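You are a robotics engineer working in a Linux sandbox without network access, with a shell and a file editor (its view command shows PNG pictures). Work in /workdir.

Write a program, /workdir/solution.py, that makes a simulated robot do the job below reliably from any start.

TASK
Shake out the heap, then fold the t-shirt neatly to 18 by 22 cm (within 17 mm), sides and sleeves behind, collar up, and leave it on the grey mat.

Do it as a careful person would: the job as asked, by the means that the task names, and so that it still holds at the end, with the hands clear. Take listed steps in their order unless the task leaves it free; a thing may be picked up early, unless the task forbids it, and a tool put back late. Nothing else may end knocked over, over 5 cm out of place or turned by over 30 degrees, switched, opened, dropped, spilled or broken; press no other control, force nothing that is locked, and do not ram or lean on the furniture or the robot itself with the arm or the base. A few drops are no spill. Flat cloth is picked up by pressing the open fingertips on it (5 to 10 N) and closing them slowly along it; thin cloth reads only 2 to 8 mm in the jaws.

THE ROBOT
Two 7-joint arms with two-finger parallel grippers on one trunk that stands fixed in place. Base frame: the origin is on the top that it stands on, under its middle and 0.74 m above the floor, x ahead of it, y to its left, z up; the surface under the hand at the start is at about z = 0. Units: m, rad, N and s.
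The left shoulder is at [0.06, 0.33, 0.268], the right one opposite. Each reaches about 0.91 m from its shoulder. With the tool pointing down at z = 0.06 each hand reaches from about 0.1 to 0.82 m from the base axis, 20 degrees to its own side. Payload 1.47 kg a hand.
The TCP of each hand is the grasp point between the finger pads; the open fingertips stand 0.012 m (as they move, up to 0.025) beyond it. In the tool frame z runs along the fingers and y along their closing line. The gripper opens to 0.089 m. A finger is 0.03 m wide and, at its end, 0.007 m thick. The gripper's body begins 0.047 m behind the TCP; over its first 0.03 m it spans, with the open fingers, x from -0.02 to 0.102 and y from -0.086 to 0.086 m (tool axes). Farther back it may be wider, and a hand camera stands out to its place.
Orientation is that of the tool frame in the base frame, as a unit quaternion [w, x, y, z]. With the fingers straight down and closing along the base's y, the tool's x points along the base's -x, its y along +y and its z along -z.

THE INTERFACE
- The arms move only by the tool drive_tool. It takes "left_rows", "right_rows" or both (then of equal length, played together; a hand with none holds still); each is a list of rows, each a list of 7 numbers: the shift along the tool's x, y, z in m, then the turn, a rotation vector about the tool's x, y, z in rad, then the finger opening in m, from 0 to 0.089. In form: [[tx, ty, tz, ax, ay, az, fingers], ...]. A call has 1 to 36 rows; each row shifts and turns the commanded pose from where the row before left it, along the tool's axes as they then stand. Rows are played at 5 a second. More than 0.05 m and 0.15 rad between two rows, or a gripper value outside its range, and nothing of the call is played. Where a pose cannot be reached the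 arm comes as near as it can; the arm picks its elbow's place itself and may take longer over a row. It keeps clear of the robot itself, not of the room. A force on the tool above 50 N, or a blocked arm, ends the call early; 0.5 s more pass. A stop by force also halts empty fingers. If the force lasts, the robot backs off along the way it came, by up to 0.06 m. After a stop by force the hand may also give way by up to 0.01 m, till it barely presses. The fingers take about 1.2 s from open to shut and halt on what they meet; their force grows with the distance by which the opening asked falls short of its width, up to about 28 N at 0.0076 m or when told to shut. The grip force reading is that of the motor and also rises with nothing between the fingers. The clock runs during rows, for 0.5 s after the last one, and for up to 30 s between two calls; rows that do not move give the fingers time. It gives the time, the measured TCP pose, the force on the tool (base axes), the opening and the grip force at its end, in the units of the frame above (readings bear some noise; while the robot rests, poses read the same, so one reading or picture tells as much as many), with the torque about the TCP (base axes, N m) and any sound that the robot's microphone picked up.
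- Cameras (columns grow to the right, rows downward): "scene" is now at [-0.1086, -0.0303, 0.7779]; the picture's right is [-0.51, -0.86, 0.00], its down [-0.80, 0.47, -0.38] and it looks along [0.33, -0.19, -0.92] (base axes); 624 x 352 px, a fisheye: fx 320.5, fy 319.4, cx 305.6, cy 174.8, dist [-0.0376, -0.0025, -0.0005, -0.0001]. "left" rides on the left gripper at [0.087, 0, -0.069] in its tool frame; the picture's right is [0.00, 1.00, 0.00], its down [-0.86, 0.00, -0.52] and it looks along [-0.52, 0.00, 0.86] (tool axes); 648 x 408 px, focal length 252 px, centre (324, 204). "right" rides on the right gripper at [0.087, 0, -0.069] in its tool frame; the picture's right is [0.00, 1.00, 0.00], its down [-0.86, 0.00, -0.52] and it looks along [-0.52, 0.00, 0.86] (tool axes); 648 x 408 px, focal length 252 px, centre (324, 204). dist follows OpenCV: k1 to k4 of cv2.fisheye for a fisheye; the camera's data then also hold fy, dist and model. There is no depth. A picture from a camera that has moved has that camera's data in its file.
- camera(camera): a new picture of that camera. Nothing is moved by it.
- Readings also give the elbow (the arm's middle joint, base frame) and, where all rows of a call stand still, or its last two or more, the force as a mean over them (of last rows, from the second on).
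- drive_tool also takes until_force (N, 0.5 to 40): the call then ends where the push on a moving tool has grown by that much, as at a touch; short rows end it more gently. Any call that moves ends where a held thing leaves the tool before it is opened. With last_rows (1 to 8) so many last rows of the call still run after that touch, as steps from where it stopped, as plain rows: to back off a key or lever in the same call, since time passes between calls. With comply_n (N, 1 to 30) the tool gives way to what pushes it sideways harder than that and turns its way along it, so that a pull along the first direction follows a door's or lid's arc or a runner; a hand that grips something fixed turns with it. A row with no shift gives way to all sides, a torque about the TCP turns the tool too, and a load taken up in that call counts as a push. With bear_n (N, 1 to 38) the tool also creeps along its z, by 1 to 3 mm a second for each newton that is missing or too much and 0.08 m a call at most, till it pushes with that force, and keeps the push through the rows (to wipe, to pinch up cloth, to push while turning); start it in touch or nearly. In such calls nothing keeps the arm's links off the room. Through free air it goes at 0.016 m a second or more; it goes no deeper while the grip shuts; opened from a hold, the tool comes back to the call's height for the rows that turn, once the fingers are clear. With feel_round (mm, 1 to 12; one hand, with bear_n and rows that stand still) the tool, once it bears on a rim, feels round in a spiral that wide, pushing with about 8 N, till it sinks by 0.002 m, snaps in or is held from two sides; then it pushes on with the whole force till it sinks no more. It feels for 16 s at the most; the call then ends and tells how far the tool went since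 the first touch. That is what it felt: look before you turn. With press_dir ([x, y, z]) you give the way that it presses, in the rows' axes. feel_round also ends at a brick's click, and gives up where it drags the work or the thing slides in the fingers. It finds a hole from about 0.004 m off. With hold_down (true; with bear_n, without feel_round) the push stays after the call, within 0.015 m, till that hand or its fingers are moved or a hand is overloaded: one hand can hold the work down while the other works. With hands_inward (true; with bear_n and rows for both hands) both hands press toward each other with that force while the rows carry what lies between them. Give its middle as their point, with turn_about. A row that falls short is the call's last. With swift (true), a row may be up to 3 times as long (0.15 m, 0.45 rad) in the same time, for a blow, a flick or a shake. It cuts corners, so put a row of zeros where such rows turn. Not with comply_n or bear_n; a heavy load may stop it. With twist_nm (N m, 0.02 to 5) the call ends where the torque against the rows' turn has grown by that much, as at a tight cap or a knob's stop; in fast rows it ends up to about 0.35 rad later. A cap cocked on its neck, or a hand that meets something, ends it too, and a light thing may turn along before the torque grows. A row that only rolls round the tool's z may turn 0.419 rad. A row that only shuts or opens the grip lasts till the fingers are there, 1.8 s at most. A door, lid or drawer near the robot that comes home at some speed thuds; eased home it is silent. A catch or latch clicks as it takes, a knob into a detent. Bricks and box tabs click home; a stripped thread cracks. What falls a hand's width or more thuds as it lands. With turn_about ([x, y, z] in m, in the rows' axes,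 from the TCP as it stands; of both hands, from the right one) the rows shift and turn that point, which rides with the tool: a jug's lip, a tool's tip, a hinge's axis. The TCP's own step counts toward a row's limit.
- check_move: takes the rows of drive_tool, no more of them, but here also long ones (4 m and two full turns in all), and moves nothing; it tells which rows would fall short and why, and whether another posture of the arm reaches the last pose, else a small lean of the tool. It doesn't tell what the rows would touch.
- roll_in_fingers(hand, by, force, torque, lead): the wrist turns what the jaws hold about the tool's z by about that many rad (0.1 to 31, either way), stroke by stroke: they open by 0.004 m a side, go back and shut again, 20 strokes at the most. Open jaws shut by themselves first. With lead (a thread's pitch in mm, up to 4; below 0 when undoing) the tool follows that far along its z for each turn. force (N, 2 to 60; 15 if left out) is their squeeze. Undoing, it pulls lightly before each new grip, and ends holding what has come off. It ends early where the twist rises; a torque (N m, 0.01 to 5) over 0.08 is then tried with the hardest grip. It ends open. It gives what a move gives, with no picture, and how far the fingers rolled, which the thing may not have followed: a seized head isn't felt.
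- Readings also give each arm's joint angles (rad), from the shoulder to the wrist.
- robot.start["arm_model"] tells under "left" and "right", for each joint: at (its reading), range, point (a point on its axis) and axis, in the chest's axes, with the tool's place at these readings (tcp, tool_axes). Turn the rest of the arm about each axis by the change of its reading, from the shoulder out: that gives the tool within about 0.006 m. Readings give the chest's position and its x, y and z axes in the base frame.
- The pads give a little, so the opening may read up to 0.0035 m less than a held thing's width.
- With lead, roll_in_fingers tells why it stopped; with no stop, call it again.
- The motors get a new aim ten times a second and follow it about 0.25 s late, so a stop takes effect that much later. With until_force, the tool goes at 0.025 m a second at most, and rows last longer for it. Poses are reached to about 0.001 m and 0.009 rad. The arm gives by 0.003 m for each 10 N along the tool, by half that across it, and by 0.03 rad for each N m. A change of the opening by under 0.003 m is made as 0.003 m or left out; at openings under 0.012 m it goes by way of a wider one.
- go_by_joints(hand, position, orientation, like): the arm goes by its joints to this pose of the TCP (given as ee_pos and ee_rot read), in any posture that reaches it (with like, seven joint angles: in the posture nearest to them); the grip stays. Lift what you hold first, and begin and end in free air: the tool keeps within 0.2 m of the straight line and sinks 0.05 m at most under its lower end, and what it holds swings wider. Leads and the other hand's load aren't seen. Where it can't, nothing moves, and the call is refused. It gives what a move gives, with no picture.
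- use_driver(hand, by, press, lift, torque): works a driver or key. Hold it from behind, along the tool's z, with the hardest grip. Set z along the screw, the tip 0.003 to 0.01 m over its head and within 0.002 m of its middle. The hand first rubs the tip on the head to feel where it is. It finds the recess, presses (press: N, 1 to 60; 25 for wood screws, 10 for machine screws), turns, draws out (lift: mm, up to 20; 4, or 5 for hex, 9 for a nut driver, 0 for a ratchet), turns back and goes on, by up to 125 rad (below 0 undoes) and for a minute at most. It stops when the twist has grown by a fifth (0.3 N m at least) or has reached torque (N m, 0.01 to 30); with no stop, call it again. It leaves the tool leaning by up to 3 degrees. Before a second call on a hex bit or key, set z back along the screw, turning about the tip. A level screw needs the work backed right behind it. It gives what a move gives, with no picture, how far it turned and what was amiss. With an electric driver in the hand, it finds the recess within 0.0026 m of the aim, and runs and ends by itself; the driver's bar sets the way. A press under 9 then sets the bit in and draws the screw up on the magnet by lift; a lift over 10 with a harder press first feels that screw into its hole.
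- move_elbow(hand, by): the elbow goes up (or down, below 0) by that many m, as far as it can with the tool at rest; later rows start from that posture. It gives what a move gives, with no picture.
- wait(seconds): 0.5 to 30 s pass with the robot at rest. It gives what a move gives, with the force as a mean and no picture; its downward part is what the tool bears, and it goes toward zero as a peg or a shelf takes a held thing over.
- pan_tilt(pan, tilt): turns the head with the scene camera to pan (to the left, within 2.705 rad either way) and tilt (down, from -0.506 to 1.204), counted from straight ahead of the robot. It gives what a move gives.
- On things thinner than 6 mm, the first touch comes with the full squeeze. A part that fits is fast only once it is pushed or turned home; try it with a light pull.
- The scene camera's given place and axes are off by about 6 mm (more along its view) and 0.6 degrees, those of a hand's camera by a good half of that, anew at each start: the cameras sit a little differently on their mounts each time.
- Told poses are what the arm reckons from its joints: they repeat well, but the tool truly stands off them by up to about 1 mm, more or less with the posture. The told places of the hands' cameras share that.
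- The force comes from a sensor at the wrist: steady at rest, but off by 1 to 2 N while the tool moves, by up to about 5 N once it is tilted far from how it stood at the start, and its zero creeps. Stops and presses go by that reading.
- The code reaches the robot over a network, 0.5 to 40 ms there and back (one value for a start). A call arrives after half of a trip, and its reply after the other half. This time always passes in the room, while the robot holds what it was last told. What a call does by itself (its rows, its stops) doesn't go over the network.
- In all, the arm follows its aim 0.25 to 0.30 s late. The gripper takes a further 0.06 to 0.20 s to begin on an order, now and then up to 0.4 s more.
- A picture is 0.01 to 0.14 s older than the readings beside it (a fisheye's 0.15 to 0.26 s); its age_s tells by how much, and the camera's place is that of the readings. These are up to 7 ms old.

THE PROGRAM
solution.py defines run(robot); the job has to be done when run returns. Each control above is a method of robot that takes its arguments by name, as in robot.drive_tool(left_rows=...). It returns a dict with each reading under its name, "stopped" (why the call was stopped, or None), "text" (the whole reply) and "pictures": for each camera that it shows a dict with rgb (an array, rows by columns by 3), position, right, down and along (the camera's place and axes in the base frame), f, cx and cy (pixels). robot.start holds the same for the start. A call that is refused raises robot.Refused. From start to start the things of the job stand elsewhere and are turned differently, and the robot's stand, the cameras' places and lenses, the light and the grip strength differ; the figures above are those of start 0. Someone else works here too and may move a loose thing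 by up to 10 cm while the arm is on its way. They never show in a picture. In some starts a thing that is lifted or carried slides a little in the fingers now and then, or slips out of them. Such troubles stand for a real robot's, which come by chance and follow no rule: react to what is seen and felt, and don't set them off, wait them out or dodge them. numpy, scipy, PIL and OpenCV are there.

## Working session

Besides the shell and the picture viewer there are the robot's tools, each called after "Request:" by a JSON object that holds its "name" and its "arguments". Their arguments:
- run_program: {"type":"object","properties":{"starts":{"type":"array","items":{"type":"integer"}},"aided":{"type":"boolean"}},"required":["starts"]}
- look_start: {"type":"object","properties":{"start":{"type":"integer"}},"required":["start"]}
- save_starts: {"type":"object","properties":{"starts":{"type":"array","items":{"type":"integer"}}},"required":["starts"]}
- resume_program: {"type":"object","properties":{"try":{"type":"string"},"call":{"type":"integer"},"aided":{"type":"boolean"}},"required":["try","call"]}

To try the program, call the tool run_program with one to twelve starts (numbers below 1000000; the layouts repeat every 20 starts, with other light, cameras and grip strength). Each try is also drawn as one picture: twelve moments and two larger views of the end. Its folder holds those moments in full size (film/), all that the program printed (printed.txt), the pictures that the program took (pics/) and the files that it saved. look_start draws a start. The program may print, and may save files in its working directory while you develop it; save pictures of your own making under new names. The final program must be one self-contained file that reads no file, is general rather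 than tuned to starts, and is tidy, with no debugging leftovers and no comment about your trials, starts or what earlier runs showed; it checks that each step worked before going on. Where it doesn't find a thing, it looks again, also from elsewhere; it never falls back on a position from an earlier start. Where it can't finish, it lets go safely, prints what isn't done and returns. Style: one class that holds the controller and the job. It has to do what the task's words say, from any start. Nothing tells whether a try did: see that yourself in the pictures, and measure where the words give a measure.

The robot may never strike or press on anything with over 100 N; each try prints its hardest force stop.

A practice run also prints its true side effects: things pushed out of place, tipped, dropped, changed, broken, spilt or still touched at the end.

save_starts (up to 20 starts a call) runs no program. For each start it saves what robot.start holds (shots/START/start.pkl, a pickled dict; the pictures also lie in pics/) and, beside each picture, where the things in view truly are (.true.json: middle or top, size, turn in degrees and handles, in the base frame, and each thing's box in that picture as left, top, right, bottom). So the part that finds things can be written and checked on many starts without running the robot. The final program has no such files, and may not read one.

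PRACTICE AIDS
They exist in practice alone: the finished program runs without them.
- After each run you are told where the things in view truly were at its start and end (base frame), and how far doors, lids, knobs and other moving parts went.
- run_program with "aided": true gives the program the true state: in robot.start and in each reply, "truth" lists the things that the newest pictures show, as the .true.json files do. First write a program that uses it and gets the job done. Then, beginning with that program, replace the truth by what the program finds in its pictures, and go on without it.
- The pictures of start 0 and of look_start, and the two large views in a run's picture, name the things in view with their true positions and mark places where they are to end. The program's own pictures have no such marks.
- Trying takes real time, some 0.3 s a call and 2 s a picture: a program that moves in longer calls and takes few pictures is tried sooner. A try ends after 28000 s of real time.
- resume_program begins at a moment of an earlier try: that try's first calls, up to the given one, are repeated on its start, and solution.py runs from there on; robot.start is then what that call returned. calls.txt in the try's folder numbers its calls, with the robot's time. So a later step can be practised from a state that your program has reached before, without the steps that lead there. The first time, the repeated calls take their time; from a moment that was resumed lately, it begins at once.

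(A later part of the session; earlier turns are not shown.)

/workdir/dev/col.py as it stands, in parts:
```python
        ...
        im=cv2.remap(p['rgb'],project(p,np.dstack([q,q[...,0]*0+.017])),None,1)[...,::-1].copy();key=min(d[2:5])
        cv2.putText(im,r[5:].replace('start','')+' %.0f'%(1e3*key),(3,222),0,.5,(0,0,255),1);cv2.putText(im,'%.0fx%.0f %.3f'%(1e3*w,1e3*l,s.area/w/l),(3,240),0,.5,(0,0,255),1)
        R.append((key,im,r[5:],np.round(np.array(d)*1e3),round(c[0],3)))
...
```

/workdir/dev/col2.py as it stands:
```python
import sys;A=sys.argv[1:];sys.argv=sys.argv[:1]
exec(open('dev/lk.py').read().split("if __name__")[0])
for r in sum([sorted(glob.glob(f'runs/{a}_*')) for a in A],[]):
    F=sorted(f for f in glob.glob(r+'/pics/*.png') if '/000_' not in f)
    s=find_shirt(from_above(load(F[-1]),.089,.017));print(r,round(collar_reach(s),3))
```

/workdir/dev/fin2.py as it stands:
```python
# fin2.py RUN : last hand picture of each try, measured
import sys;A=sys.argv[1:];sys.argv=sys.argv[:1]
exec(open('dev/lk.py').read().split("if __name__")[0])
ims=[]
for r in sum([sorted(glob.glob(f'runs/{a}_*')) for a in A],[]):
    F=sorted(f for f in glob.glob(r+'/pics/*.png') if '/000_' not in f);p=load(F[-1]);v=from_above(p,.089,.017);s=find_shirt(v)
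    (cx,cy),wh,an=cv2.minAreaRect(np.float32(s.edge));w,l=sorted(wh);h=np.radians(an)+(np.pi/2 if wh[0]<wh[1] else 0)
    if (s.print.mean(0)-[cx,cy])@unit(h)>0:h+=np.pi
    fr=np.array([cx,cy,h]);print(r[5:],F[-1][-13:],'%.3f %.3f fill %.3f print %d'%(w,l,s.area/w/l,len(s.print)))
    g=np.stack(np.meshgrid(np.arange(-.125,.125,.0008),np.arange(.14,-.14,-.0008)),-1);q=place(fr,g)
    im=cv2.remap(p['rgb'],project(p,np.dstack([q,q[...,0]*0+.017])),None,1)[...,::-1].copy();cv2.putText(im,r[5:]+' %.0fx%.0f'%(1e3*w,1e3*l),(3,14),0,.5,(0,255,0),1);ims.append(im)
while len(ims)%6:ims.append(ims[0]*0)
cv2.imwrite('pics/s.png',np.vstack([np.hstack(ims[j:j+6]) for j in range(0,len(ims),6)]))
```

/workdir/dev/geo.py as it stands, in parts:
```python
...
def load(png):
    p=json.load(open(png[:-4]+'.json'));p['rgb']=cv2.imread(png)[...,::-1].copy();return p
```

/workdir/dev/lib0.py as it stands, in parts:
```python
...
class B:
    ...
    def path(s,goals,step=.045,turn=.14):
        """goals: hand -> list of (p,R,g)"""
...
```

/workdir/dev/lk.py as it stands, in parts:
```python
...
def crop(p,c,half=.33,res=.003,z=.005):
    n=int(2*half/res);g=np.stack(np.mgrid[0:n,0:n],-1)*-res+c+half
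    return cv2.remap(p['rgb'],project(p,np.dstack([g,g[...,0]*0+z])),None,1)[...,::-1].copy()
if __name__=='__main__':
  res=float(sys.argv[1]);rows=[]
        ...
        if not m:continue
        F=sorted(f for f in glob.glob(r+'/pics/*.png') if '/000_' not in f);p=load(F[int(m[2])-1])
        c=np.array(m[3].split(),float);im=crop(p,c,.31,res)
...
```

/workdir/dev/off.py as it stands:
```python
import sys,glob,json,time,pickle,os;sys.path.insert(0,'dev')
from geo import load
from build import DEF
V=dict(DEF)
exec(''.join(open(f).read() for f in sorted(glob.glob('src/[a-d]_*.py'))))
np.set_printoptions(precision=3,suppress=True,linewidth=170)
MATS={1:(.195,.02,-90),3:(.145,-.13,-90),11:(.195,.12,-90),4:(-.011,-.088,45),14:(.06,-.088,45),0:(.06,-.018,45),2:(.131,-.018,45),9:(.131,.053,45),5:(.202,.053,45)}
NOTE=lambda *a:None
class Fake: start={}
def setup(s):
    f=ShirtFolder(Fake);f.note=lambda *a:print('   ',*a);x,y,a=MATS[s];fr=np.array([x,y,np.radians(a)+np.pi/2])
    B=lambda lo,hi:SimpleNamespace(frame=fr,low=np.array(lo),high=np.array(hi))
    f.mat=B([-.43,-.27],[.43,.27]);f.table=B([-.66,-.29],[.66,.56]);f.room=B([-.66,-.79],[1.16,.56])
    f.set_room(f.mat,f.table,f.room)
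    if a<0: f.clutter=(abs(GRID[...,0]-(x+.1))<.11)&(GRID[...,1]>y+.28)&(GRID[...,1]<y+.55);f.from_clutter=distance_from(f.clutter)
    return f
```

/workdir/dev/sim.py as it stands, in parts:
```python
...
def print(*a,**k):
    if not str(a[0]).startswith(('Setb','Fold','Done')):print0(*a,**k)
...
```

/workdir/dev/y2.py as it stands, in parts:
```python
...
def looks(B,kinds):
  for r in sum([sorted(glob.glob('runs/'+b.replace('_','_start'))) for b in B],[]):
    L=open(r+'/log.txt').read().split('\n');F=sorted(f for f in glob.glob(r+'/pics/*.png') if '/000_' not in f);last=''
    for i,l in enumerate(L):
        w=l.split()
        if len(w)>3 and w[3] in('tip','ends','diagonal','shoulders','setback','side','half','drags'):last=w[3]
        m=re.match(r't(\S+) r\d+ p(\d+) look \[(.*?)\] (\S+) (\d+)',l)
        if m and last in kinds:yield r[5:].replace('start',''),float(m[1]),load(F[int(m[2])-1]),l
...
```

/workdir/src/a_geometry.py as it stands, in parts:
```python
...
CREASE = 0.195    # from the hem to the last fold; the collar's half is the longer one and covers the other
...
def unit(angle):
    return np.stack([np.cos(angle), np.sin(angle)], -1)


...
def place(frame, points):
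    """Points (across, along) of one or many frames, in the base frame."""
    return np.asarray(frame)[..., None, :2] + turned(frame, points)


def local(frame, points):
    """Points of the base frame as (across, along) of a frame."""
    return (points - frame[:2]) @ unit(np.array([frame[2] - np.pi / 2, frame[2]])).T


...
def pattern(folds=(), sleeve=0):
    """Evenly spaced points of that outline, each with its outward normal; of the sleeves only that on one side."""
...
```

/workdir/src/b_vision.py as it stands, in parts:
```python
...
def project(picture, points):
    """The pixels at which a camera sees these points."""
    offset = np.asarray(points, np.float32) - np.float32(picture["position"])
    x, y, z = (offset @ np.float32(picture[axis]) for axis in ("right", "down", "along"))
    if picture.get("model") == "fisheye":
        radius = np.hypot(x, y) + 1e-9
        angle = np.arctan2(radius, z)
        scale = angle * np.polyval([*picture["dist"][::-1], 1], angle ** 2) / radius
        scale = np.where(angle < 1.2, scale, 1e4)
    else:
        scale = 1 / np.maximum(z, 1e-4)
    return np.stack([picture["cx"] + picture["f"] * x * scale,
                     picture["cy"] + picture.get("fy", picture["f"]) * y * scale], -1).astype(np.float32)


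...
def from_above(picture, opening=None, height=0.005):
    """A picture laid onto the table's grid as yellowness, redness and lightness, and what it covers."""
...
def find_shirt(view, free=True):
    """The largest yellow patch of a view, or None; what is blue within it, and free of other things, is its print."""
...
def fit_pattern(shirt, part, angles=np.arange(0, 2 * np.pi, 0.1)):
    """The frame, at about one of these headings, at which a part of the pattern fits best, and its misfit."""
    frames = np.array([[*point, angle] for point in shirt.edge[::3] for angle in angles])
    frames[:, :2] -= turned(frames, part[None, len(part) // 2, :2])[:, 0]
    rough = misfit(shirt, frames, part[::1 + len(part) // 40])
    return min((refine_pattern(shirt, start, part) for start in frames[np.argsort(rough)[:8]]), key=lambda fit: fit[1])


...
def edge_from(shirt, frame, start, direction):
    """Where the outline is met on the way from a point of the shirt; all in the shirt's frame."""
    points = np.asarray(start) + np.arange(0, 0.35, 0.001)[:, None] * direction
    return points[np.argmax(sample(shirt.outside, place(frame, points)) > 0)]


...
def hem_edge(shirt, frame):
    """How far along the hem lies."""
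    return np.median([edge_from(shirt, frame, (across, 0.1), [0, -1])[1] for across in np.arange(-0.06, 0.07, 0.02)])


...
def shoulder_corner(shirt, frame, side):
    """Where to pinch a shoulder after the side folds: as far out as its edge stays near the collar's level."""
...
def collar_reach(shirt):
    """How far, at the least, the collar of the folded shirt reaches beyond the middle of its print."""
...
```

Request:
{"name": "run_program", "arguments": {"starts": [163,164,165,166,167,168,169,170,171,172,173,174]}}

```text
start 163: the program ran to its end; ended at 967 s after 466 calls; force stops 0; side effects: none; picture: runs/038_start163/film.png
truly, at the start (base frame, m): grey mat top [0.145, -0.13, 0.0], turned -90.0 degrees; yellow t-shirt middle [0.197, -0.62, 0.032], its own corners (two of the hem, then the upper outer ends) [[0.181, -0.542, 0.001], [0.198, -0.613, 0.001], [0.103, -0.68, 0.001], [0.265, -0.556, 0.001]], the middle of its top edge [0.183, -0.706, 0.005], 21% lying open
truly, at the end (base frame, m): grey mat top [0.145, -0.13, 0.0], turned -90.0 degrees; yellow t-shirt middle [0.274, -0.026, 0.013], its own corners (two of the hem, then the upper outer ends) [[0.189, -0.04, 0.009], [0.188, 0.009, 0.015], [0.247, -0.069, 0.013], [0.276, 0.0, 0.019]], the middle of its top edge [0.168, 0.007, 0.002], 26% lying open; tea towel middle [0.245, 0.283, 0.017], its own corners [[0.284, 0.411, 0.001], [0.256, 0.318, 0.001], [0.136, 0.191, 0.001], [0.349, 0.227, 0.001]], 30% lying open
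Setback: stopped in row 5 (right hand): the held thing left the tool; the commanded pose is now the measured one
Setback: the right hand holds no cloth
Setback: stopped in row 4 (right hand): the held thing left the tool; the commanded pose is now the measured one
Done.

start 164: the program ran to its end; ended at 270 s after 134 calls; force stops 0; side effects: none; picture: runs/038_start164/film.png
truly, at the start (base frame, m): grey mat top [-0.011, -0.088, 0.0], turned 45.0 degrees; yellow t-shirt middle [0.323, 0.336, 0.032], its own corners (two of the hem, then the upper outer ends) [[0.264, 0.284, 0.001], [0.317, 0.334, 0.001], [0.422, 0.285, 0.001], [0.234, 0.364, 0.001]], the middle of its top edge [0.405, 0.367, 0.005], 21% lying open
truly, at the end (base frame, m): grey mat top [-0.011, -0.088, 0.0], turned 45.0 degrees; yellow t-shirt middle [0.278, 0.013, 0.013], its own corners (two of the hem, then the upper outer ends) [[0.241, -0.058, 0.008], [0.207, -0.01, 0.008], [0.299, -0.034, 0.013], [0.225, 0.017, 0.013]], the middle of its top edge [0.165, -0.04, 0.002], 28% lying open
Done.

start 165: the program ran to its end; ended at 401 s after 199 calls; force stops 0; side effects: none; picture: runs/038_start165/film.png
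truly, at the start (base frame, m): grey mat top [0.202, 0.053, 0.0], turned 45.0 degrees; yellow t-shirt middle [0.478, 0.517, 0.032], its own corners (two of the hem, then the upper outer ends) [[0.407, 0.482, 0.001], [0.471, 0.517, 0.001], [0.56, 0.442, 0.001], [0.399, 0.568, 0.001]], the middle of its top edge [0.565, 0.526, 0.005], 20% lying open
truly, at the end (base frame, m): grey mat top [0.202, 0.053, 0.0], turned 45.0 degrees; yellow t-shirt middle [0.277, 0.004, 0.012], its own corners (two of the hem, then the upper outer ends) [[0.233, -0.052, 0.006], [0.222, -0.002, 0.008], [0.231, -0.041, 0.008], [0.236, 0.046, 0.014]], the middle of its top edge [0.175, -0.076, 0.002], 30% lying open
Done.

start 166: the program ran to its end; ended at 2211 s after 1046 calls; force stops 0; side effects: none; picture: runs/038_start166/film.png
truly, at the start (base frame, m): grey mat top [0.195, -0.08, 0.0], turned -90.0 degrees; yellow t-shirt middle [0.308, -0.606, 0.032], its own corners (two of the hem, then the upper outer ends) [[0.29, -0.528, 0.001], [0.309, -0.599, 0.001], [0.216, -0.668, 0.001], [0.375, -0.54, 0.001]], the middle of its top edge [0.296, -0.692, 0.005], 20% lying open
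truly, at the end (base frame, m): grey mat top [0.195, -0.08, 0.0], turned -90.0 degrees; yellow t-shirt middle [0.425, -0.104, 0.008], its own corners (two of the hem, then the upper outer ends) [[0.212, -0.055, 0.016], [0.222, -0.026, 0.018], [0.501, -0.179, 0.017], [0.494, -0.111, 0.009]], the middle of its top edge [0.614, -0.158, 0.002], 51% lying open; tea towel middle [0.296, 0.333, 0.017], its own corners [[0.334, 0.461, 0.001], [0.306, 0.368, 0.001], [0.186, 0.241, 0.001], [0.399, 0.277, 0.001]], 30% lying open
Folding anew: it measures 17.8 by 19.7 cm
Folding anew: it measures 18.1 by 20.6 cm
Setback: stopped in row 27 (right hand): the held thing left the tool; the commanded pose is now the measured one
Folding anew: it measures 17.8 by 19.7 cm
Not done: the shirt isn't folded as asked.

start 167: the program ran to its end; ended at 657 s after 290 calls; force stops 0; side effects: none; picture: runs/038_start167/film.png
truly, at the start (base frame, m): grey mat top [0.195, 0.02, 0.0], turned -90.0 degrees; yellow t-shirt middle [0.333, -0.462, 0.032], its own corners (two of the hem, then the upper outer ends) [[0.347, -0.384, 0.001], [0.337, -0.457, 0.001], [0.224, -0.484, 0.001], [0.421, -0.428, 0.001]], the middle of its top edge [0.289, -0.538, 0.005], 21% lying open
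truly, at the end (base frame, m): grey mat top [0.195, 0.02, 0.0], turned -90.0 degrees; yellow t-shirt middle [0.3, -0.014, 0.013], its own corners (two of the hem, then the upper outer ends) [[0.218, -0.013, 0.008], [0.224, 0.04, 0.006], [0.258, -0.064, 0.009], [0.282, -0.014, 0.009]], the middle of its top edge [0.188, 0.019, 0.002], 27% lying open; tea towel middle [0.295, 0.433, 0.017], its own corners [[0.334, 0.561, 0.001], [0.306, 0.468, 0.001], [0.186, 0.341, 0.001], [0.399, 0.377, 0.001]], 30% lying open
Done.

start 168: the program ran to its end; ended at 1450 s after 668 calls; force stops 0; side effects: none; picture: runs/038_start168/film.png
truly, at the start (base frame, m): grey mat top [0.195, 0.02, 0.0], turned -90.0 degrees; yellow t-shirt middle [0.24, -0.442, 0.032], its own corners (two of the hem, then the upper outer ends) [[0.223, -0.364, 0.001], [0.241, -0.435, 0.001], [0.147, -0.503, 0.001], [0.308, -0.378, 0.001]], the middle of its top edge [0.226, -0.528, 0.005], 20% lying open
truly, at the end (base frame, m): grey mat top [0.195, 0.02, 0.0], turned -90.0 degrees; yellow t-shirt middle [0.309, -0.041, 0.012], its own corners (two of the hem, then the upper outer ends) [[0.216, -0.037, 0.01], [0.239, 0.017, 0.011], [0.276, -0.095, 0.013], [0.316, 0.001, 0.009]], the middle of its top edge [0.212, 0.002, 0.005], 26% lying open; tea towel middle [0.296, 0.433, 0.017], its own corners [[0.334, 0.561, 0.001], [0.306, 0.468, 0.001], [0.186, 0.341, 0.001], [0.399, 0.377, 0.001]], 30% lying open
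Setback: stopped in row 4 (right hand): the held thing left the tool; the commanded pose is now the measured one
Folding anew: it measures 18.5 by 19.0 cm; its collar doesn't lie flat on top
Folding anew: its layers lie askew; its collar doesn't lie flat on top
Setback: stopped in row 11 (right hand): the held thing left the tool; the commanded pose is now the measured one
Done.

start 169: the program ran to its end; ended at 892 s after 438 calls; force stops 0; side effects: none; picture: runs/038_start169/film.png
truly, at the start (base frame, m): grey mat top [0.131, 0.053, 0.0], turned 45.0 degrees; yellow t-shirt middle [0.37, 0.47, 0.032], its own corners (two of the hem, then the upper outer ends) [[0.324, 0.405, 0.001], [0.364, 0.466, 0.001], [0.478, 0.444, 0.001], [0.276, 0.476, 0.001]], the middle of its top edge [0.442, 0.52, 0.005], 21% lying open
truly, at the end (base frame, m): grey mat top [0.131, 0.053, 0.0], turned 45.0 degrees; yellow t-shirt middle [0.239, 0.085, 0.013], its own corners (two of the hem, then the upper outer ends) [[0.172, 0.034, 0.01], [0.159, 0.069, 0.01], [0.223, 0.059, 0.008], [0.202, 0.125, 0.013]], the middle of its top edge [0.144, 0.023, 0.015], 27% lying open
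Setback: stopped in row 4 (right hand): the held thing left the tool; the commanded pose is now the measured one
Folding anew: it measures 19.4 by 21.9 cm
Setback: stopped in row 4 (right hand): the held thing left the tool; the commanded pose is now the measured one
Done.

start 170: the program ran to its end; ended at 600 s after 286 calls; force stops 0; side effects: none; picture: runs/038_start170/film.png
truly, at the start (base frame, m): grey mat top [0.131, 0.053, 0.0], turned 45.0 degrees; yellow t-shirt middle [0.383, 0.498, 0.032], its own corners (two of the hem, then the upper outer ends) [[0.332, 0.436, 0.001], [0.377, 0.494, 0.001], [0.489, 0.462, 0.001], [0.291, 0.511, 0.001]], the middle of its top edge [0.459, 0.541, 0.005], 20% lying open
truly, at the end (base frame, m): grey mat top [0.131, 0.053, 0.0], turned 45.0 degrees; yellow t-shirt middle [0.256, 0.023, 0.013], its own corners (two of the hem, then the upper outer ends) [[0.208, -0.027, 0.007], [0.19, 0.004, 0.009], [0.262, -0.03, 0.009], [0.213, 0.048, 0.019]], the middle of its top edge [0.178, -0.021, 0.023], 26% lying open
Done.

start 171: the program ran to its end; ended at 282 s after 133 calls; force stops 0; side effects: none; picture: runs/038_start171/film.png
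truly, at the start (base frame, m): grey mat top [0.195, 0.12, 0.0], turned -90.0 degrees; yellow t-shirt middle [0.312, -0.377, 0.032], its own corners (two of the hem, then the upper outer ends) [[0.32, -0.298, 0.001], [0.315, -0.371, 0.001], [0.205, -0.407, 0.001], [0.396, -0.336, 0.001]], the middle of its top edge [0.273, -0.455, 0.005], 21% lying open
truly, at the end (base frame, m): grey mat top [0.195, 0.12, 0.0], turned -90.0 degrees; yellow t-shirt middle [0.313, -0.015, 0.012], its own corners (two of the hem, then the upper outer ends) [[0.237, -0.007, 0.013], [0.231, 0.052, 0.011], [0.284, -0.047, 0.01], [0.298, 0.041, 0.016]], the middle of its top edge [0.209, 0.013, 0.004], 27% lying open; tea towel middle [0.296, 0.533, 0.017], its own corners [[0.334, 0.661, 0.001], [0.306, 0.568, 0.001], [0.186, 0.441, 0.001], [0.399, 0.477, 0.001]], 30% lying open
Done.

start 172: the program ran to its end; ended at 330 s after 154 calls; force stops 0; side effects: none; picture: runs/038_start172/film.png
truly, at the start (base frame, m): grey mat top [0.195, 0.12, 0.0], turned -90.0 degrees; yellow t-shirt middle [0.339, -0.37, 0.032], its own corners (two of the hem, then the upper outer ends) [[0.337, -0.291, 0.001], [0.342, -0.364, 0.001], [0.237, -0.414, 0.001], [0.418, -0.319, 0.001]], the middle of its top edge [0.311, -0.453, 0.005], 20% lying open
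truly, at the end (base frame, m): grey mat top [0.195, 0.12, 0.0], turned -90.0 degrees; yellow t-shirt middle [0.302, 0.03, 0.013], its own corners (two of the hem, then the upper outer ends) [[0.224, -0.019, 0.009], [0.216, 0.03, 0.01], [0.294, -0.009, 0.013], [0.284, 0.084, 0.015]], the middle of its top edge [0.198, -0.007, 0.024], 26% lying open; tea towel middle [0.295, 0.533, 0.017], its own corners [[0.334, 0.661, 0.001], [0.306, 0.568, 0.001], [0.186, 0.441, 0.001], [0.399, 0.477, 0.001]], 30% lying open
Done.

start 173: the program ran to its end; ended at 364 s after 179 calls; force stops 0; side effects: none; picture: runs/038_start173/film.png
truly, at the start (base frame, m): grey mat top [0.131, 0.053, 0.0], turned 45.0 degrees; yellow t-shirt middle [0.404, 0.534, 0.032], its own corners (two of the hem, then the upper outer ends) [[0.373, 0.461, 0.001], [0.399, 0.53, 0.001], [0.515, 0.531, 0.001], [0.311, 0.521, 0.001]], the middle of its top edge [0.465, 0.597, 0.005], 20% lying open
truly, at the end (base frame, m): grey mat top [0.131, 0.053, 0.0], turned 45.0 degrees; yellow t-shirt middle [0.229, 0.072, 0.014], its own corners (two of the hem, then the upper outer ends) [[0.169, -0.014, 0.009], [0.147, 0.048, 0.009], [0.182, 0.043, 0.005], [0.208, 0.098, 0.018]], the middle of its top edge [0.155, -0.012, 0.021], 26% lying open
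Done.

start 174: the program ran to its end; ended at 346 s after 178 calls; force stops 0; side effects: none; picture: runs/038_start174/film.png
truly, at the start (base frame, m): grey mat top [0.06, -0.088, 0.0], turned 45.0 degrees; yellow t-shirt middle [0.303, 0.33, 0.032], its own corners (two of the hem, then the upper outer ends) [[0.28, 0.254, 0.001], [0.299, 0.324, 0.001], [0.414, 0.339, 0.001], [0.213, 0.306, 0.001]], the middle of its top edge [0.356, 0.399, 0.005], 20% lying open
truly, at the end (base frame, m): grey mat top [0.06, -0.088, 0.0], turned 45.0 degrees; yellow t-shirt middle [0.269, 0.05, 0.013], its own corners (two of the hem, then the upper outer ends) [[0.197, -0.005, 0.013], [0.181, 0.043, 0.007], [0.27, -0.003, 0.009], [0.223, 0.076, 0.016]], the middle of its top edge [0.168, 0.014, 0.004], 26% lying open
Setback: stopped in row 4 (right hand): the held thing left the tool; the commanded pose is now the measured one
Setback: stopped in row 4 (right hand): the held thing left the tool; the commanded pose is now the measured one
Done.
```

```bash
cd /workdir && cp solution.py dev/solution_038.py && mv runs/038_start166 runs/x38_start166 && python3 dev/fin2.py 038; python3 dev/col2.py 038; mv runs/x38_start166 runs/038_start166
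```

```text
038_start163 513_right.png 0.180 0.224 fill 0.917 print 930
038_start164 159_right.png 0.182 0.232 fill 0.907 print 898
038_start165 231_right.png 0.188 0.234 fill 0.947 print 900
038_start167 332_right.png 0.184 0.230 fill 0.903 print 870
038_start168 /723_left.png 0.182 0.212 fill 0.913 print 899
038_start169 486_right.png 0.187 0.222 fill 0.907 print 860
038_start170 326_right.png 0.179 0.220 fill 0.920 print 901
038_start171 /159_left.png 0.184 0.215 fill 0.917 print 814
038_start172 183_right.png 0.176 0.219 fill 0.915 print 882
038_start173 209_right.png 0.194 0.217 fill 0.890 print 633
038_start174 208_right.png 0.185 0.219 fill 0.898 print 937
runs/038_start163 0.144
runs/038_start164 0.147
runs/038_start165 0.145
runs/038_start167 0.146
runs/038_start168 0.135
runs/038_start169 0.148
runs/038_start170 0.129
runs/038_start171 0.143
runs/038_start172 0.132
runs/038_start173 0.146
runs/038_start174 0.142
```

View /workdir/pics/s.png

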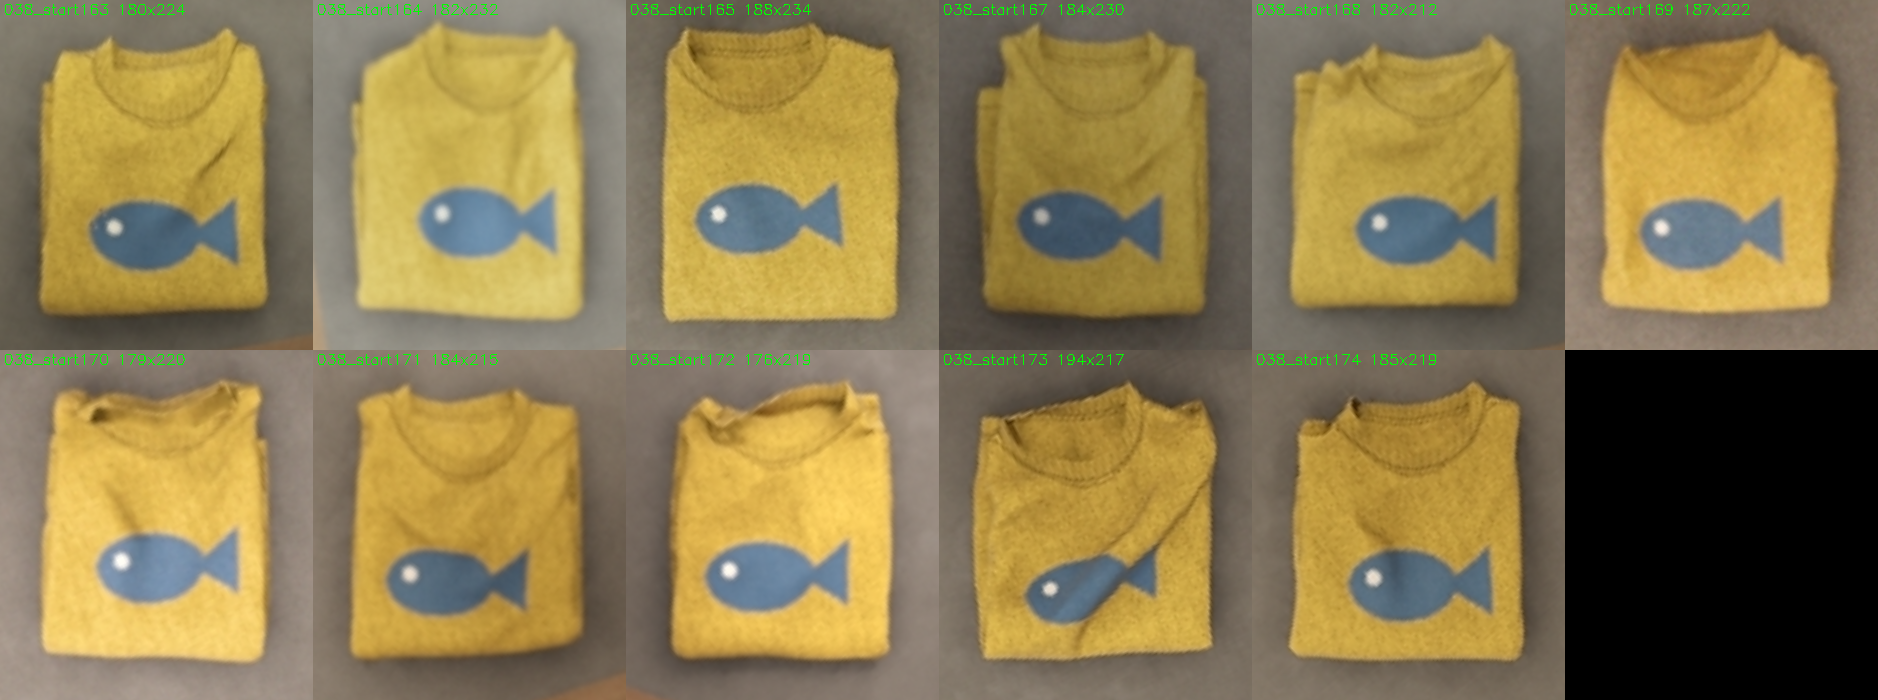

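```bash
cd /workdir && cat > dev/looks.py <<'E'
# looks.py RUN : every high look of a tidy run, from above
import sys;A=sys.argv[1:];sys.argv=sys.argv[:1]
exec(open('dev/lk.py').read().split("if __name__")[0])
ims=[]
for r in A:
  for f in sorted(glob.glob(r+'/pics/*.png'),key=lambda f:int(os.path.basename(f).split('_')[0])):
    if 'scene' in f or '/000_' in f:continue
    p=load(f)
    if p['position'][2]<.4:continue
    s=find_shirt(from_above(p,.089,.005))
    if s is None:continue
    im=crop(p,s.middle,.3,.003);cv2.putText(im,os.path.basename(f)[:-4],(3,14),0,.5,(0,255,0),1);ims.append(im)
while len(ims)%10:ims.append(ims[0]*0)
cv2.imwrite('pics/s.png',np.vstack([np.hstack(ims[j:j+10]) for j in range(0,len(ims),10)]));print(len(ims))
E
python3 dev/looks.py runs/038_start166
```

```text
70
```

View /workdir/pics/s.png

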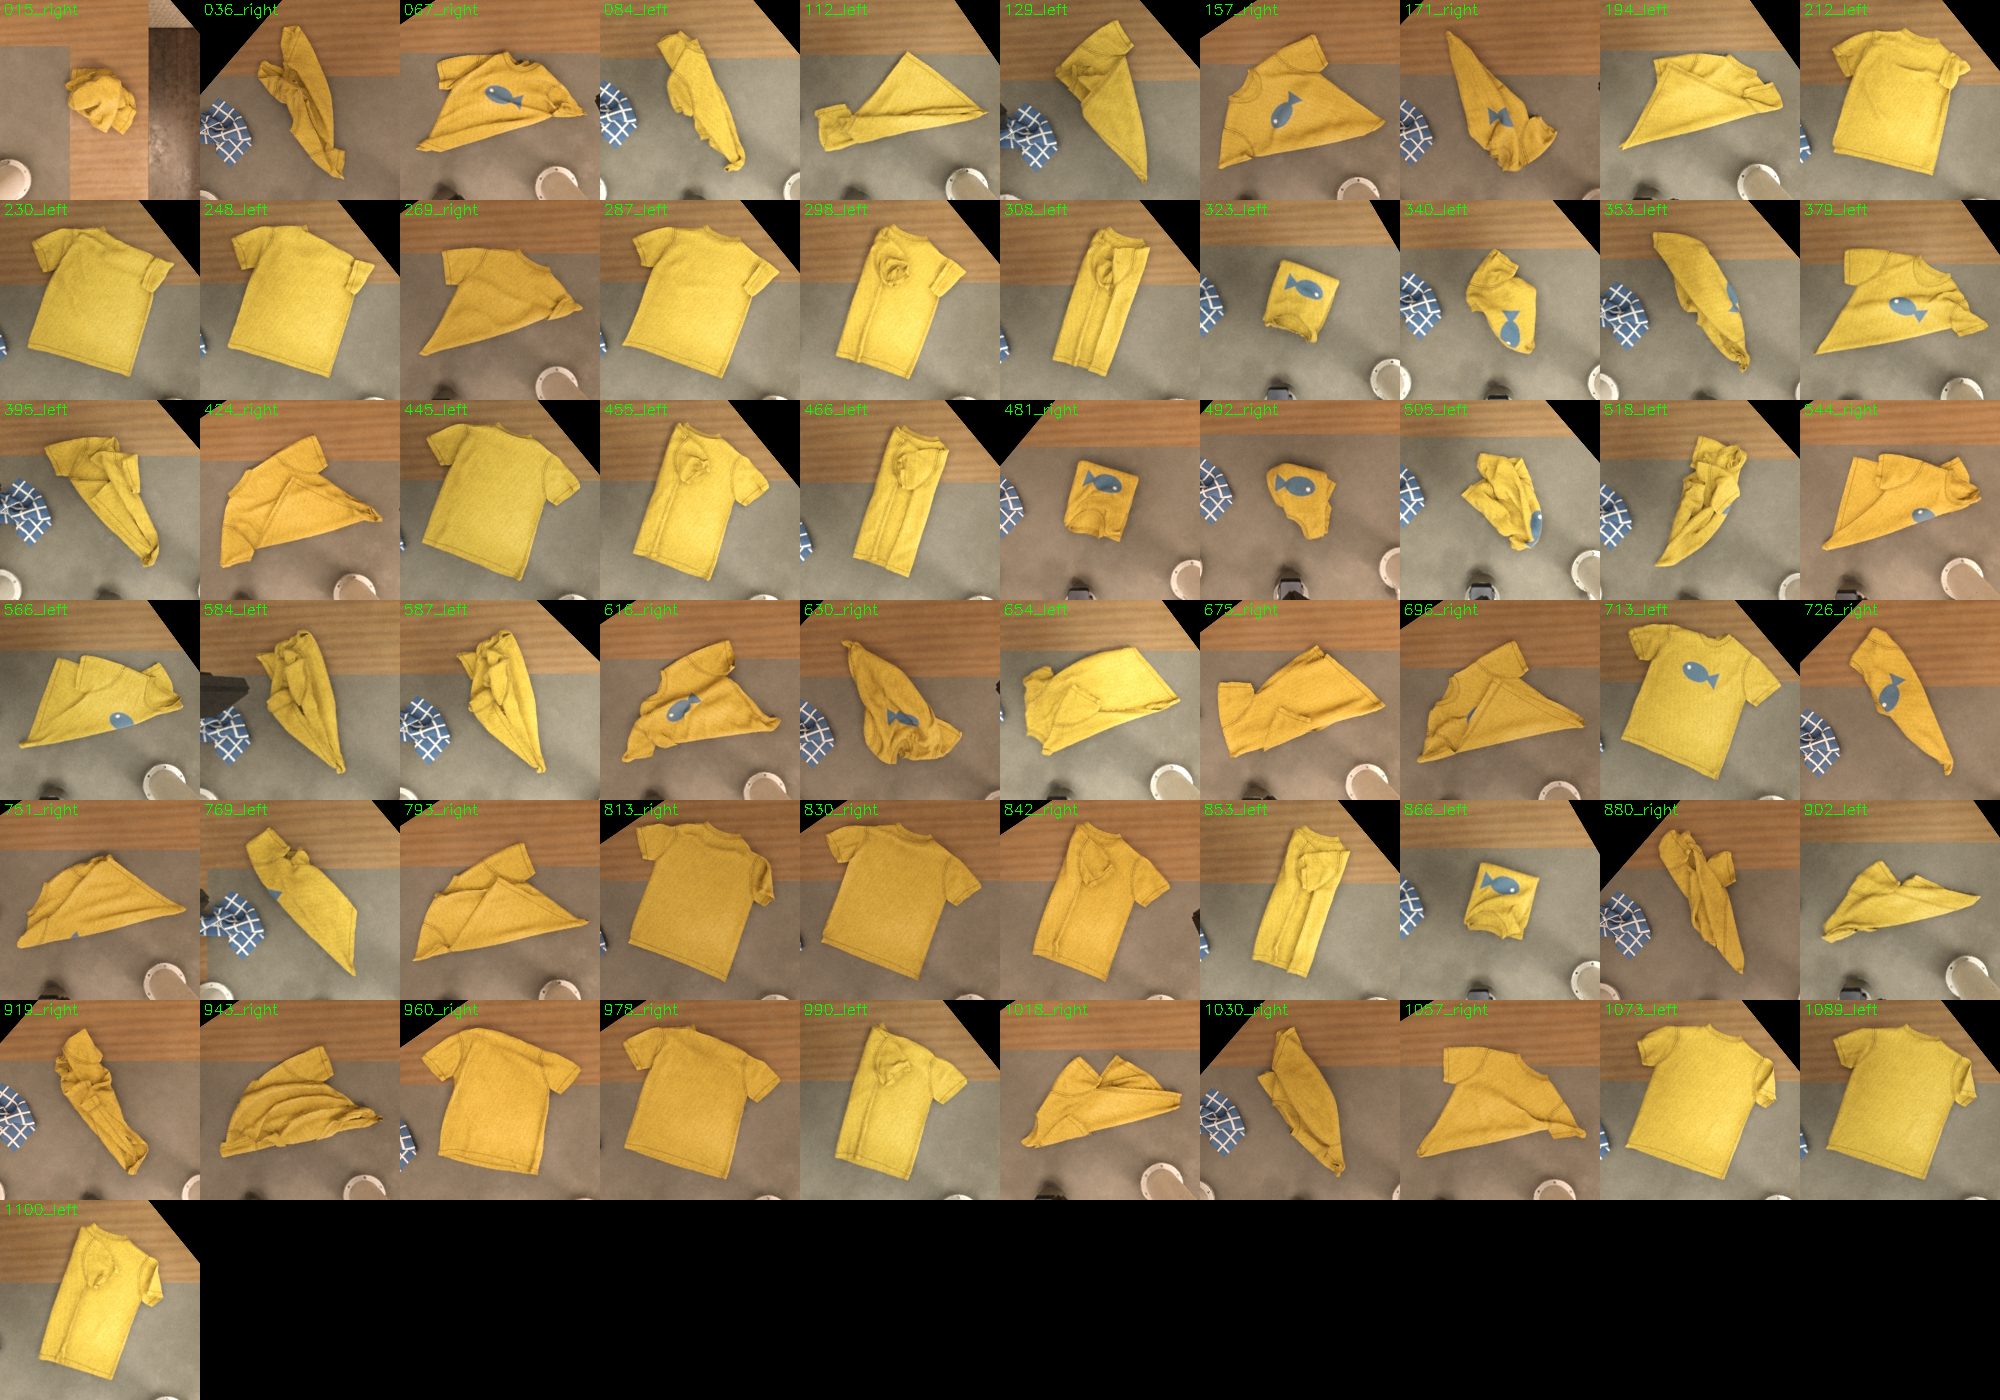

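```bash
cd /workdir && cat > dev/pair.py <<'E'
# pair.py RUN.. : strip before and package after each last fold, in the strip's frame
import sys;A=sys.argv[1:];sys.argv=sys.argv[:1]
exec(open('dev/lk.py').read().split("if __name__")[0])
from multiprocessing import Pool
def one(r):
  out=[];prev=None
  for f in sorted(glob.glob(r+'/pics/*.png'),key=lambda f:int(os.path.basename(f).split('_')[0])):
    if 'scene' in f or '/000_' in f:continue
    p=load(f)
    if p['position'][2]<.4:continue
    s=find_shirt(from_above(p,.089,.015))
    if s is None:continue
    wh=sorted(cv2.minAreaRect(np.float32(s.edge))[1])
    if prev and len(s.print)>400 and wh[1]<.26 and wh[0]>.16 and prev[3][1]>.39 and prev[3][0]<.215:
        q,pf=prev[0],prev[2];t=find_shirt(from_above(q,.089,.013));s=find_shirt(from_above(p,.089,.017))
        fr,e=fit_pattern(t,pattern([1,-1]))
        if (s.print.mean(0)-s.middle)@unit(fr[2])<0: fr,e=fit_pattern(t,pattern([1,-1]),fr[2]+np.pi+np.arange(-.2,.3,.1))
        hem=hem_edge(t,fr);L=local(fr,s.edge);pts=[shoulder_corner(t,fr,sd) for sd in(1,-1)];top=local(fr,t.edge)[:,1].max()
        wh=sorted(cv2.minAreaRect(np.float32(s.edge))[1]);c=local(fr,s.print).mean(0)
        crease=np.median([edge_from(s,fr,(a,.1),[0,1])[1] for a in(-.05,0,.05)])
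        txt='%s %s head %4.0f at %s | top %.0f sh %.0f %.0f | crease %.0f end %.0f print %.0f | %.0fx%.0f reach %.0f n %d'%(r[5:],os.path.basename(f)[:-4],np.degrees(fr[2]),np.round(fr[:2],2),1e3*(top-hem),1e3*(pts[0][1]-hem),1e3*(pts[1][1]-hem),1e3*(crease-hem),1e3*(L[:,1].min()-hem),1e3*(c[1]-hem),1e3*wh[0],1e3*wh[1],1e3*collar_reach(s),len(s.print))
        g=np.stack(np.meshgrid(np.arange(-.12,.12,.001),np.arange(.47,-.06,-.001)),-1);G=place(fr,g)
        ims=[cv2.remap(x['rgb'],project(x,np.dstack([G,G[...,0]*0+z])),None,1)[...,::-1].copy() for x,z in((q,.013),(p,.017))]
        for a,b in pts:cv2.circle(ims[0],(int((a+.12)*1e3),int((.47-b)*1e3)),4,(0,0,255),1)
        im=np.hstack(ims)
        for y in(hem,hem+CREASE):im[int((.47-y)*1e3),::3]=(0,0,255)
        cv2.putText(im,r[9:]+' %.0fx%.0f'%(1e3*wh[0],1e3*wh[1]),(245,14),0,.5,(0,255,0),1);out.append((txt,im))
    prev=(p,s,f,wh)
  return out
R=sum(Pool(8).map(one,sum([sorted(glob.glob(f'runs/{a}*')) for a in A],[])),[])
for t,_ in R:print(t)
pickle.dump(R,open('dev/pairs.pkl','wb'))
E
time python3 dev/pair.py 038 034; python3 - <<'E'
import pickle,cv2,numpy as np
R=pickle.load(open('dev/pairs.pkl','rb'))
ims=[im for t,im in R if any(k in t for k in('start166','start168','start173','start170'))][:8]
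while len(ims)%4:ims.append(ims[0]*0)
cv2.imwrite('pics/s.png',np.vstack([np.hstack(ims[j:j+4]) for j in range(0,len(ims),4)]))
E
```

```text
038_start163 513_right head  349 at [ 0.2  -0.01] | top 419 sh 391 393 | crease 176 end -48 print 112 | 180x224 reach 144 n 930
038_start164 159_right head   33 at [ 0.21 -0.03] | top 424 sh 386 387 | crease 186 end -43 print 110 | 182x232 reach 147 n 898
038_start165 231_right head   28 at [ 0.21 -0.02] | top 429 sh 404 396 | crease 177 end -57 print 95 | 188x234 reach 145 n 900
038_start166 323_left head  341 at [ 0.21 -0.03] | top 421 sh 395 388 | crease 179 end -23 print 119 | 182x201 reach 133 n 800
038_start166 481_right head  343 at [ 0.2  -0.03] | top 416 sh 384 395 | crease 189 end -22 print 141 | 185x210 reach 157 n 836
038_start166 866_left head  341 at [ 0.21 -0.04] | top 421 sh 385 398 | crease 186 end -19 print 133 | 182x201 reach 140 n 840
038_start167 332_right head  345 at [0.22 0.01] | top 429 sh 404 392 | crease 183 end -48 print 110 | 184x230 reach 146 n 870
038_start168 154_left head  346 at [ 0.24 -0.02] | top 410 sh 363 391 | crease 185 end -20 print 113 | 189x194 reach 117 n 917
038_start168 452_right head  345 at [0.22 0.01] | top 427 sh 400 398 | crease 176 end -50 print 95 | 182x229 reach 121 n 889
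038_start168 723_left head  345 at [ 0.23 -0.01] | top 418 sh 384 400 | crease 182 end -33 print 119 | 182x212 reach 135 n 899
038_start169 236_right head   33 at [ 0.19 -0.03] | top 420 sh 383 394 | crease 173 end -55 print 104 | 198x223 reach 150 n 863
038_start169 486_right head  385 at [0.16 0.05] | top 428 sh 401 391 | crease 188 end -35 print 125 | 187x222 reach 148 n 860
038_start170 326_right head   31 at [ 0.19 -0.01] | top 432 sh 396 405 | crease 179 end -40 print 105 | 179x220 reach 129 n 901
038_start171 159_left head  343 at [0.22 0.02] | top 418 sh 392 383 | crease 181 end -33 print 121 | 184x215 reach 143 n 814
038_start172 183_right head   19 at [0.23 0.01] | top 421 sh 389 397 | crease 171 end -47 print 104 | 176x219 reach 132 n 882
038_start173 209_right head   27 at [0.17 0.03] | top 423 sh 399 390 | crease 160 end -63 print 99 | 194x217 reach 146 n 633
038_start174 208_right head   24 at [0.19 0.02] | top 416 sh 379 392 | crease 181 end -36 print 120 | 185x219 reach 142 n 937
034_start151 389_right head    8 at [0.21 0.04] | top 431 sh 394 405 | crease 188 end -40 print 113 | 183x230 reach 146 n 957
034_start152 322_left head  346 at [ 0.21 -0.  ] | top 426 sh 401 398 | crease 187 end -31 print 117 | 173x217 reach 137 n 878
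034_start153 170_left head   31 at [ 0.19 -0.  ] | top 427 sh 395 390 | crease 188 end -35 print 105 | 184x222 reach 115 n 928
034_start154 150_right head   26 at [ 0.2  -0.02] | top 428 sh 393 395 | crease 181 end -42 print 108 | 173x220 reach 132 n 878
034_start155 308_left head   32 at [ 0.2  -0.02] | top 426 sh 394 390 | crease 188 end -34 print 128 | 191x220 reach 153 n 888
034_start156 321_right head   24 at [0.19 0.02] | top 420 sh 393 395 | crease 175 end -50 print 101 | 182x227 reach 140 n 916
034_start157 565_right head   25 at [ 0.19 -0.01] | top 431 sh 403 397 | crease 187 end -38 print 122 | 192x226 reach 149 n 730
034_start158 220_right head   25 at [0.18 0.03] | top 428 sh 390 401 | crease 191 end -34 print 126 | 180x224 reach 146 n 826
034_start159 186_left head  346 at [ 0.23 -0.02] | top 428 sh 396 403 | crease 182 end -47 print 109 | 181x231 reach 148 n 948
034_start160 276_right head   27 at [0.17 0.05] | top 427 sh 393 397 | crease 186 end -42 print 120 | 190x225 reach 141 n 929
034_start161 258_right head  349 at [ 0.24 -0.04] | top 425 sh 379 398 | crease 180 end -32 print 111 | 205x212 reach 131 n 866
034_start161 557_right head  345 at [0.21 0.01] | top 424 sh 401 388 | crease 183 end -42 print 114 | 182x219 reach 142 n 883
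034_start162 175_right head   22 at [0.19 0.01] | top 430 sh 407 395 | crease 185 end -46 print 114 | 185x228 reach 140 n 874
real	0m24.360s
user	0m43.414s
sys	0m2.898s
```

View /workdir/pics/s.png

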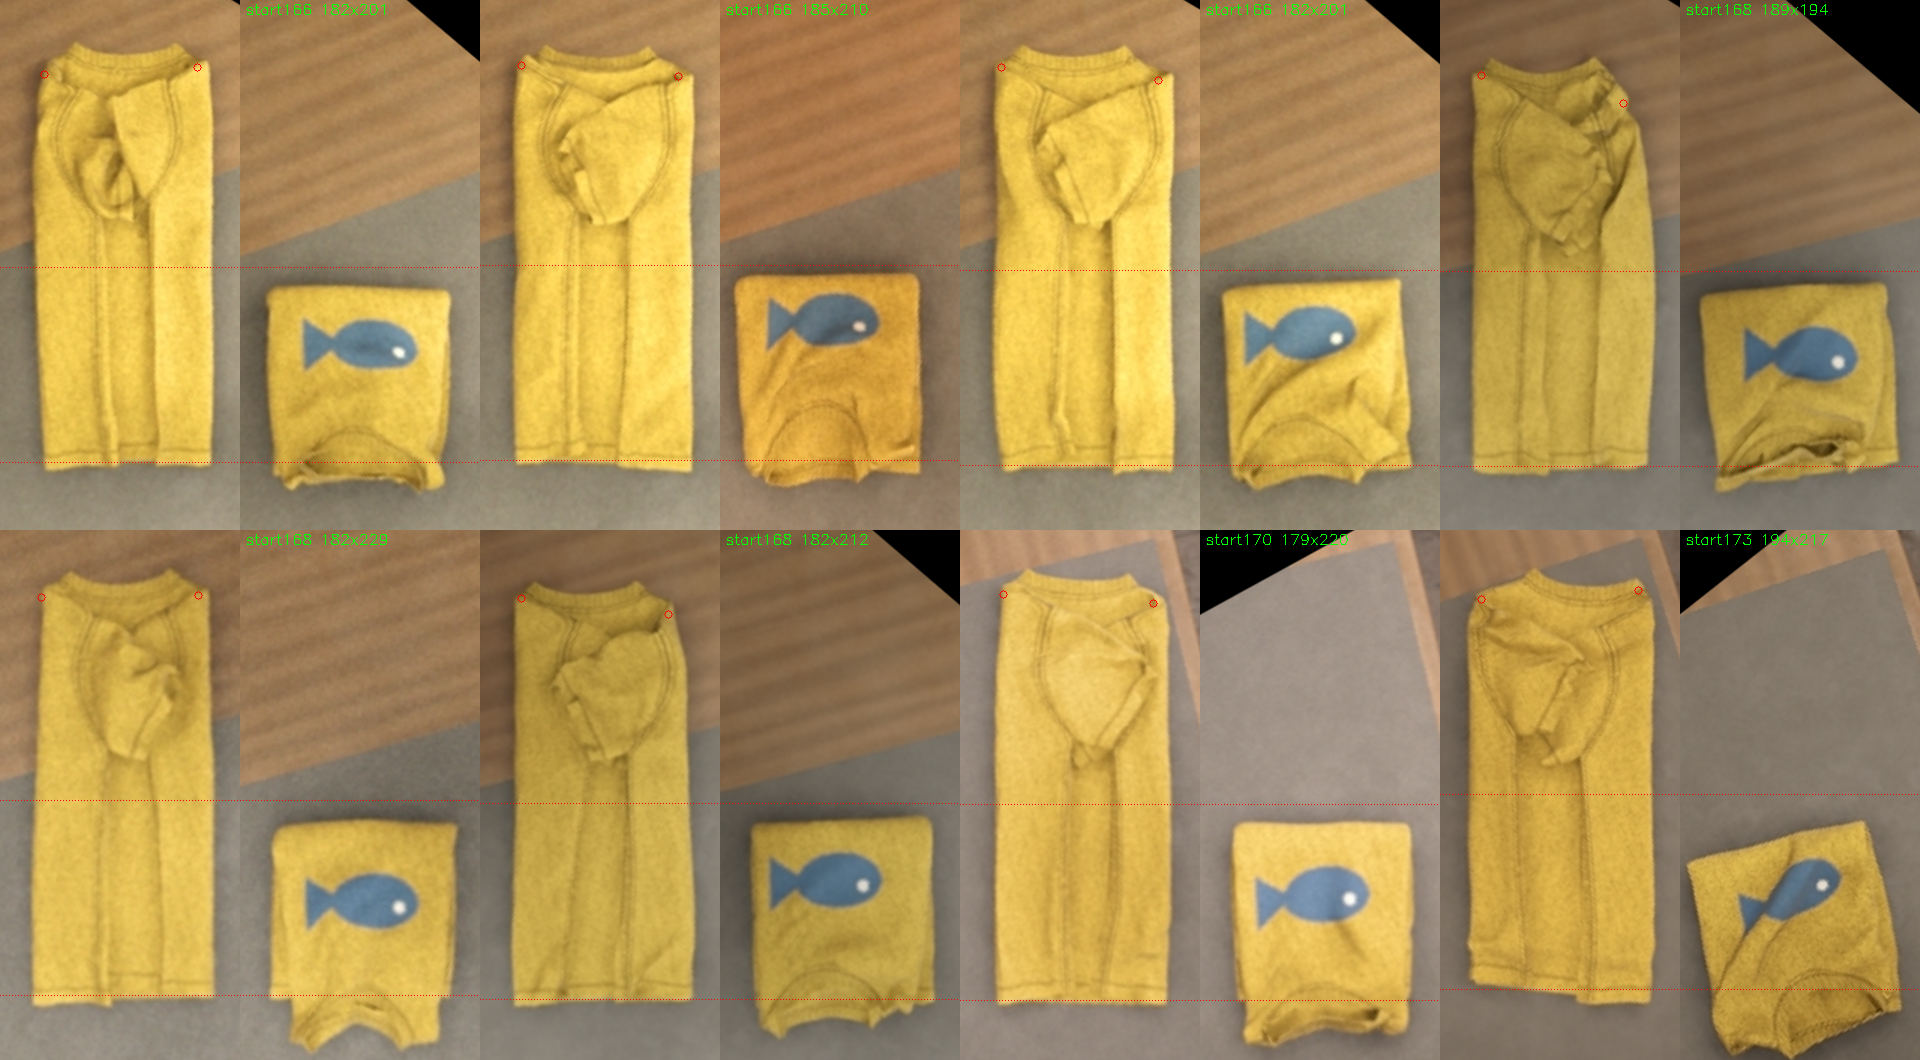

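```bash
cd /workdir; ls runs/038_start173 runs/038_start173/film; tail -12 runs/038_start173/calls.txt | cut -c1-300; python3 - <<'E'
import cv2,numpy as np,glob
rows=[]
for s in (173,170,172):
    f=cv2.imread(f'runs/038_start{s}/film.png');print(f.shape);rows.append(f[int(f.shape[0]*.5):])
cv2.imwrite('pics/s.png',np.vstack(rows))
E
```

```text
runs/038_start173:
calls.txt
film
film.png
pics
printed.txt
solution.py

runs/038_start173/film:
00_0s.png
01_12s.png
02_34s.png
03_56s.png
04_79s.png
05_106s.png
06_131s.png
07_179s.png
08_213s.png
09_252s.png
10_315s.png
11_364s.png
168 343.6 s drive_tool
169 344.9 s go_by_joints
170 346.7 s drive_tool
171 347.6 s drive_tool
172 348.8 s drive_tool
173 351.6 s drive_tool
174 352.9 s go_by_joints
175 358.5 s drive_tool
176 358.5 s camera
177 360.0 s go_by_joints
178 362.5 s drive_tool
179 364.5 s drive_tool
(1000, 1280, 3)
(1000, 1280, 3)
(1000, 1280, 3)
```

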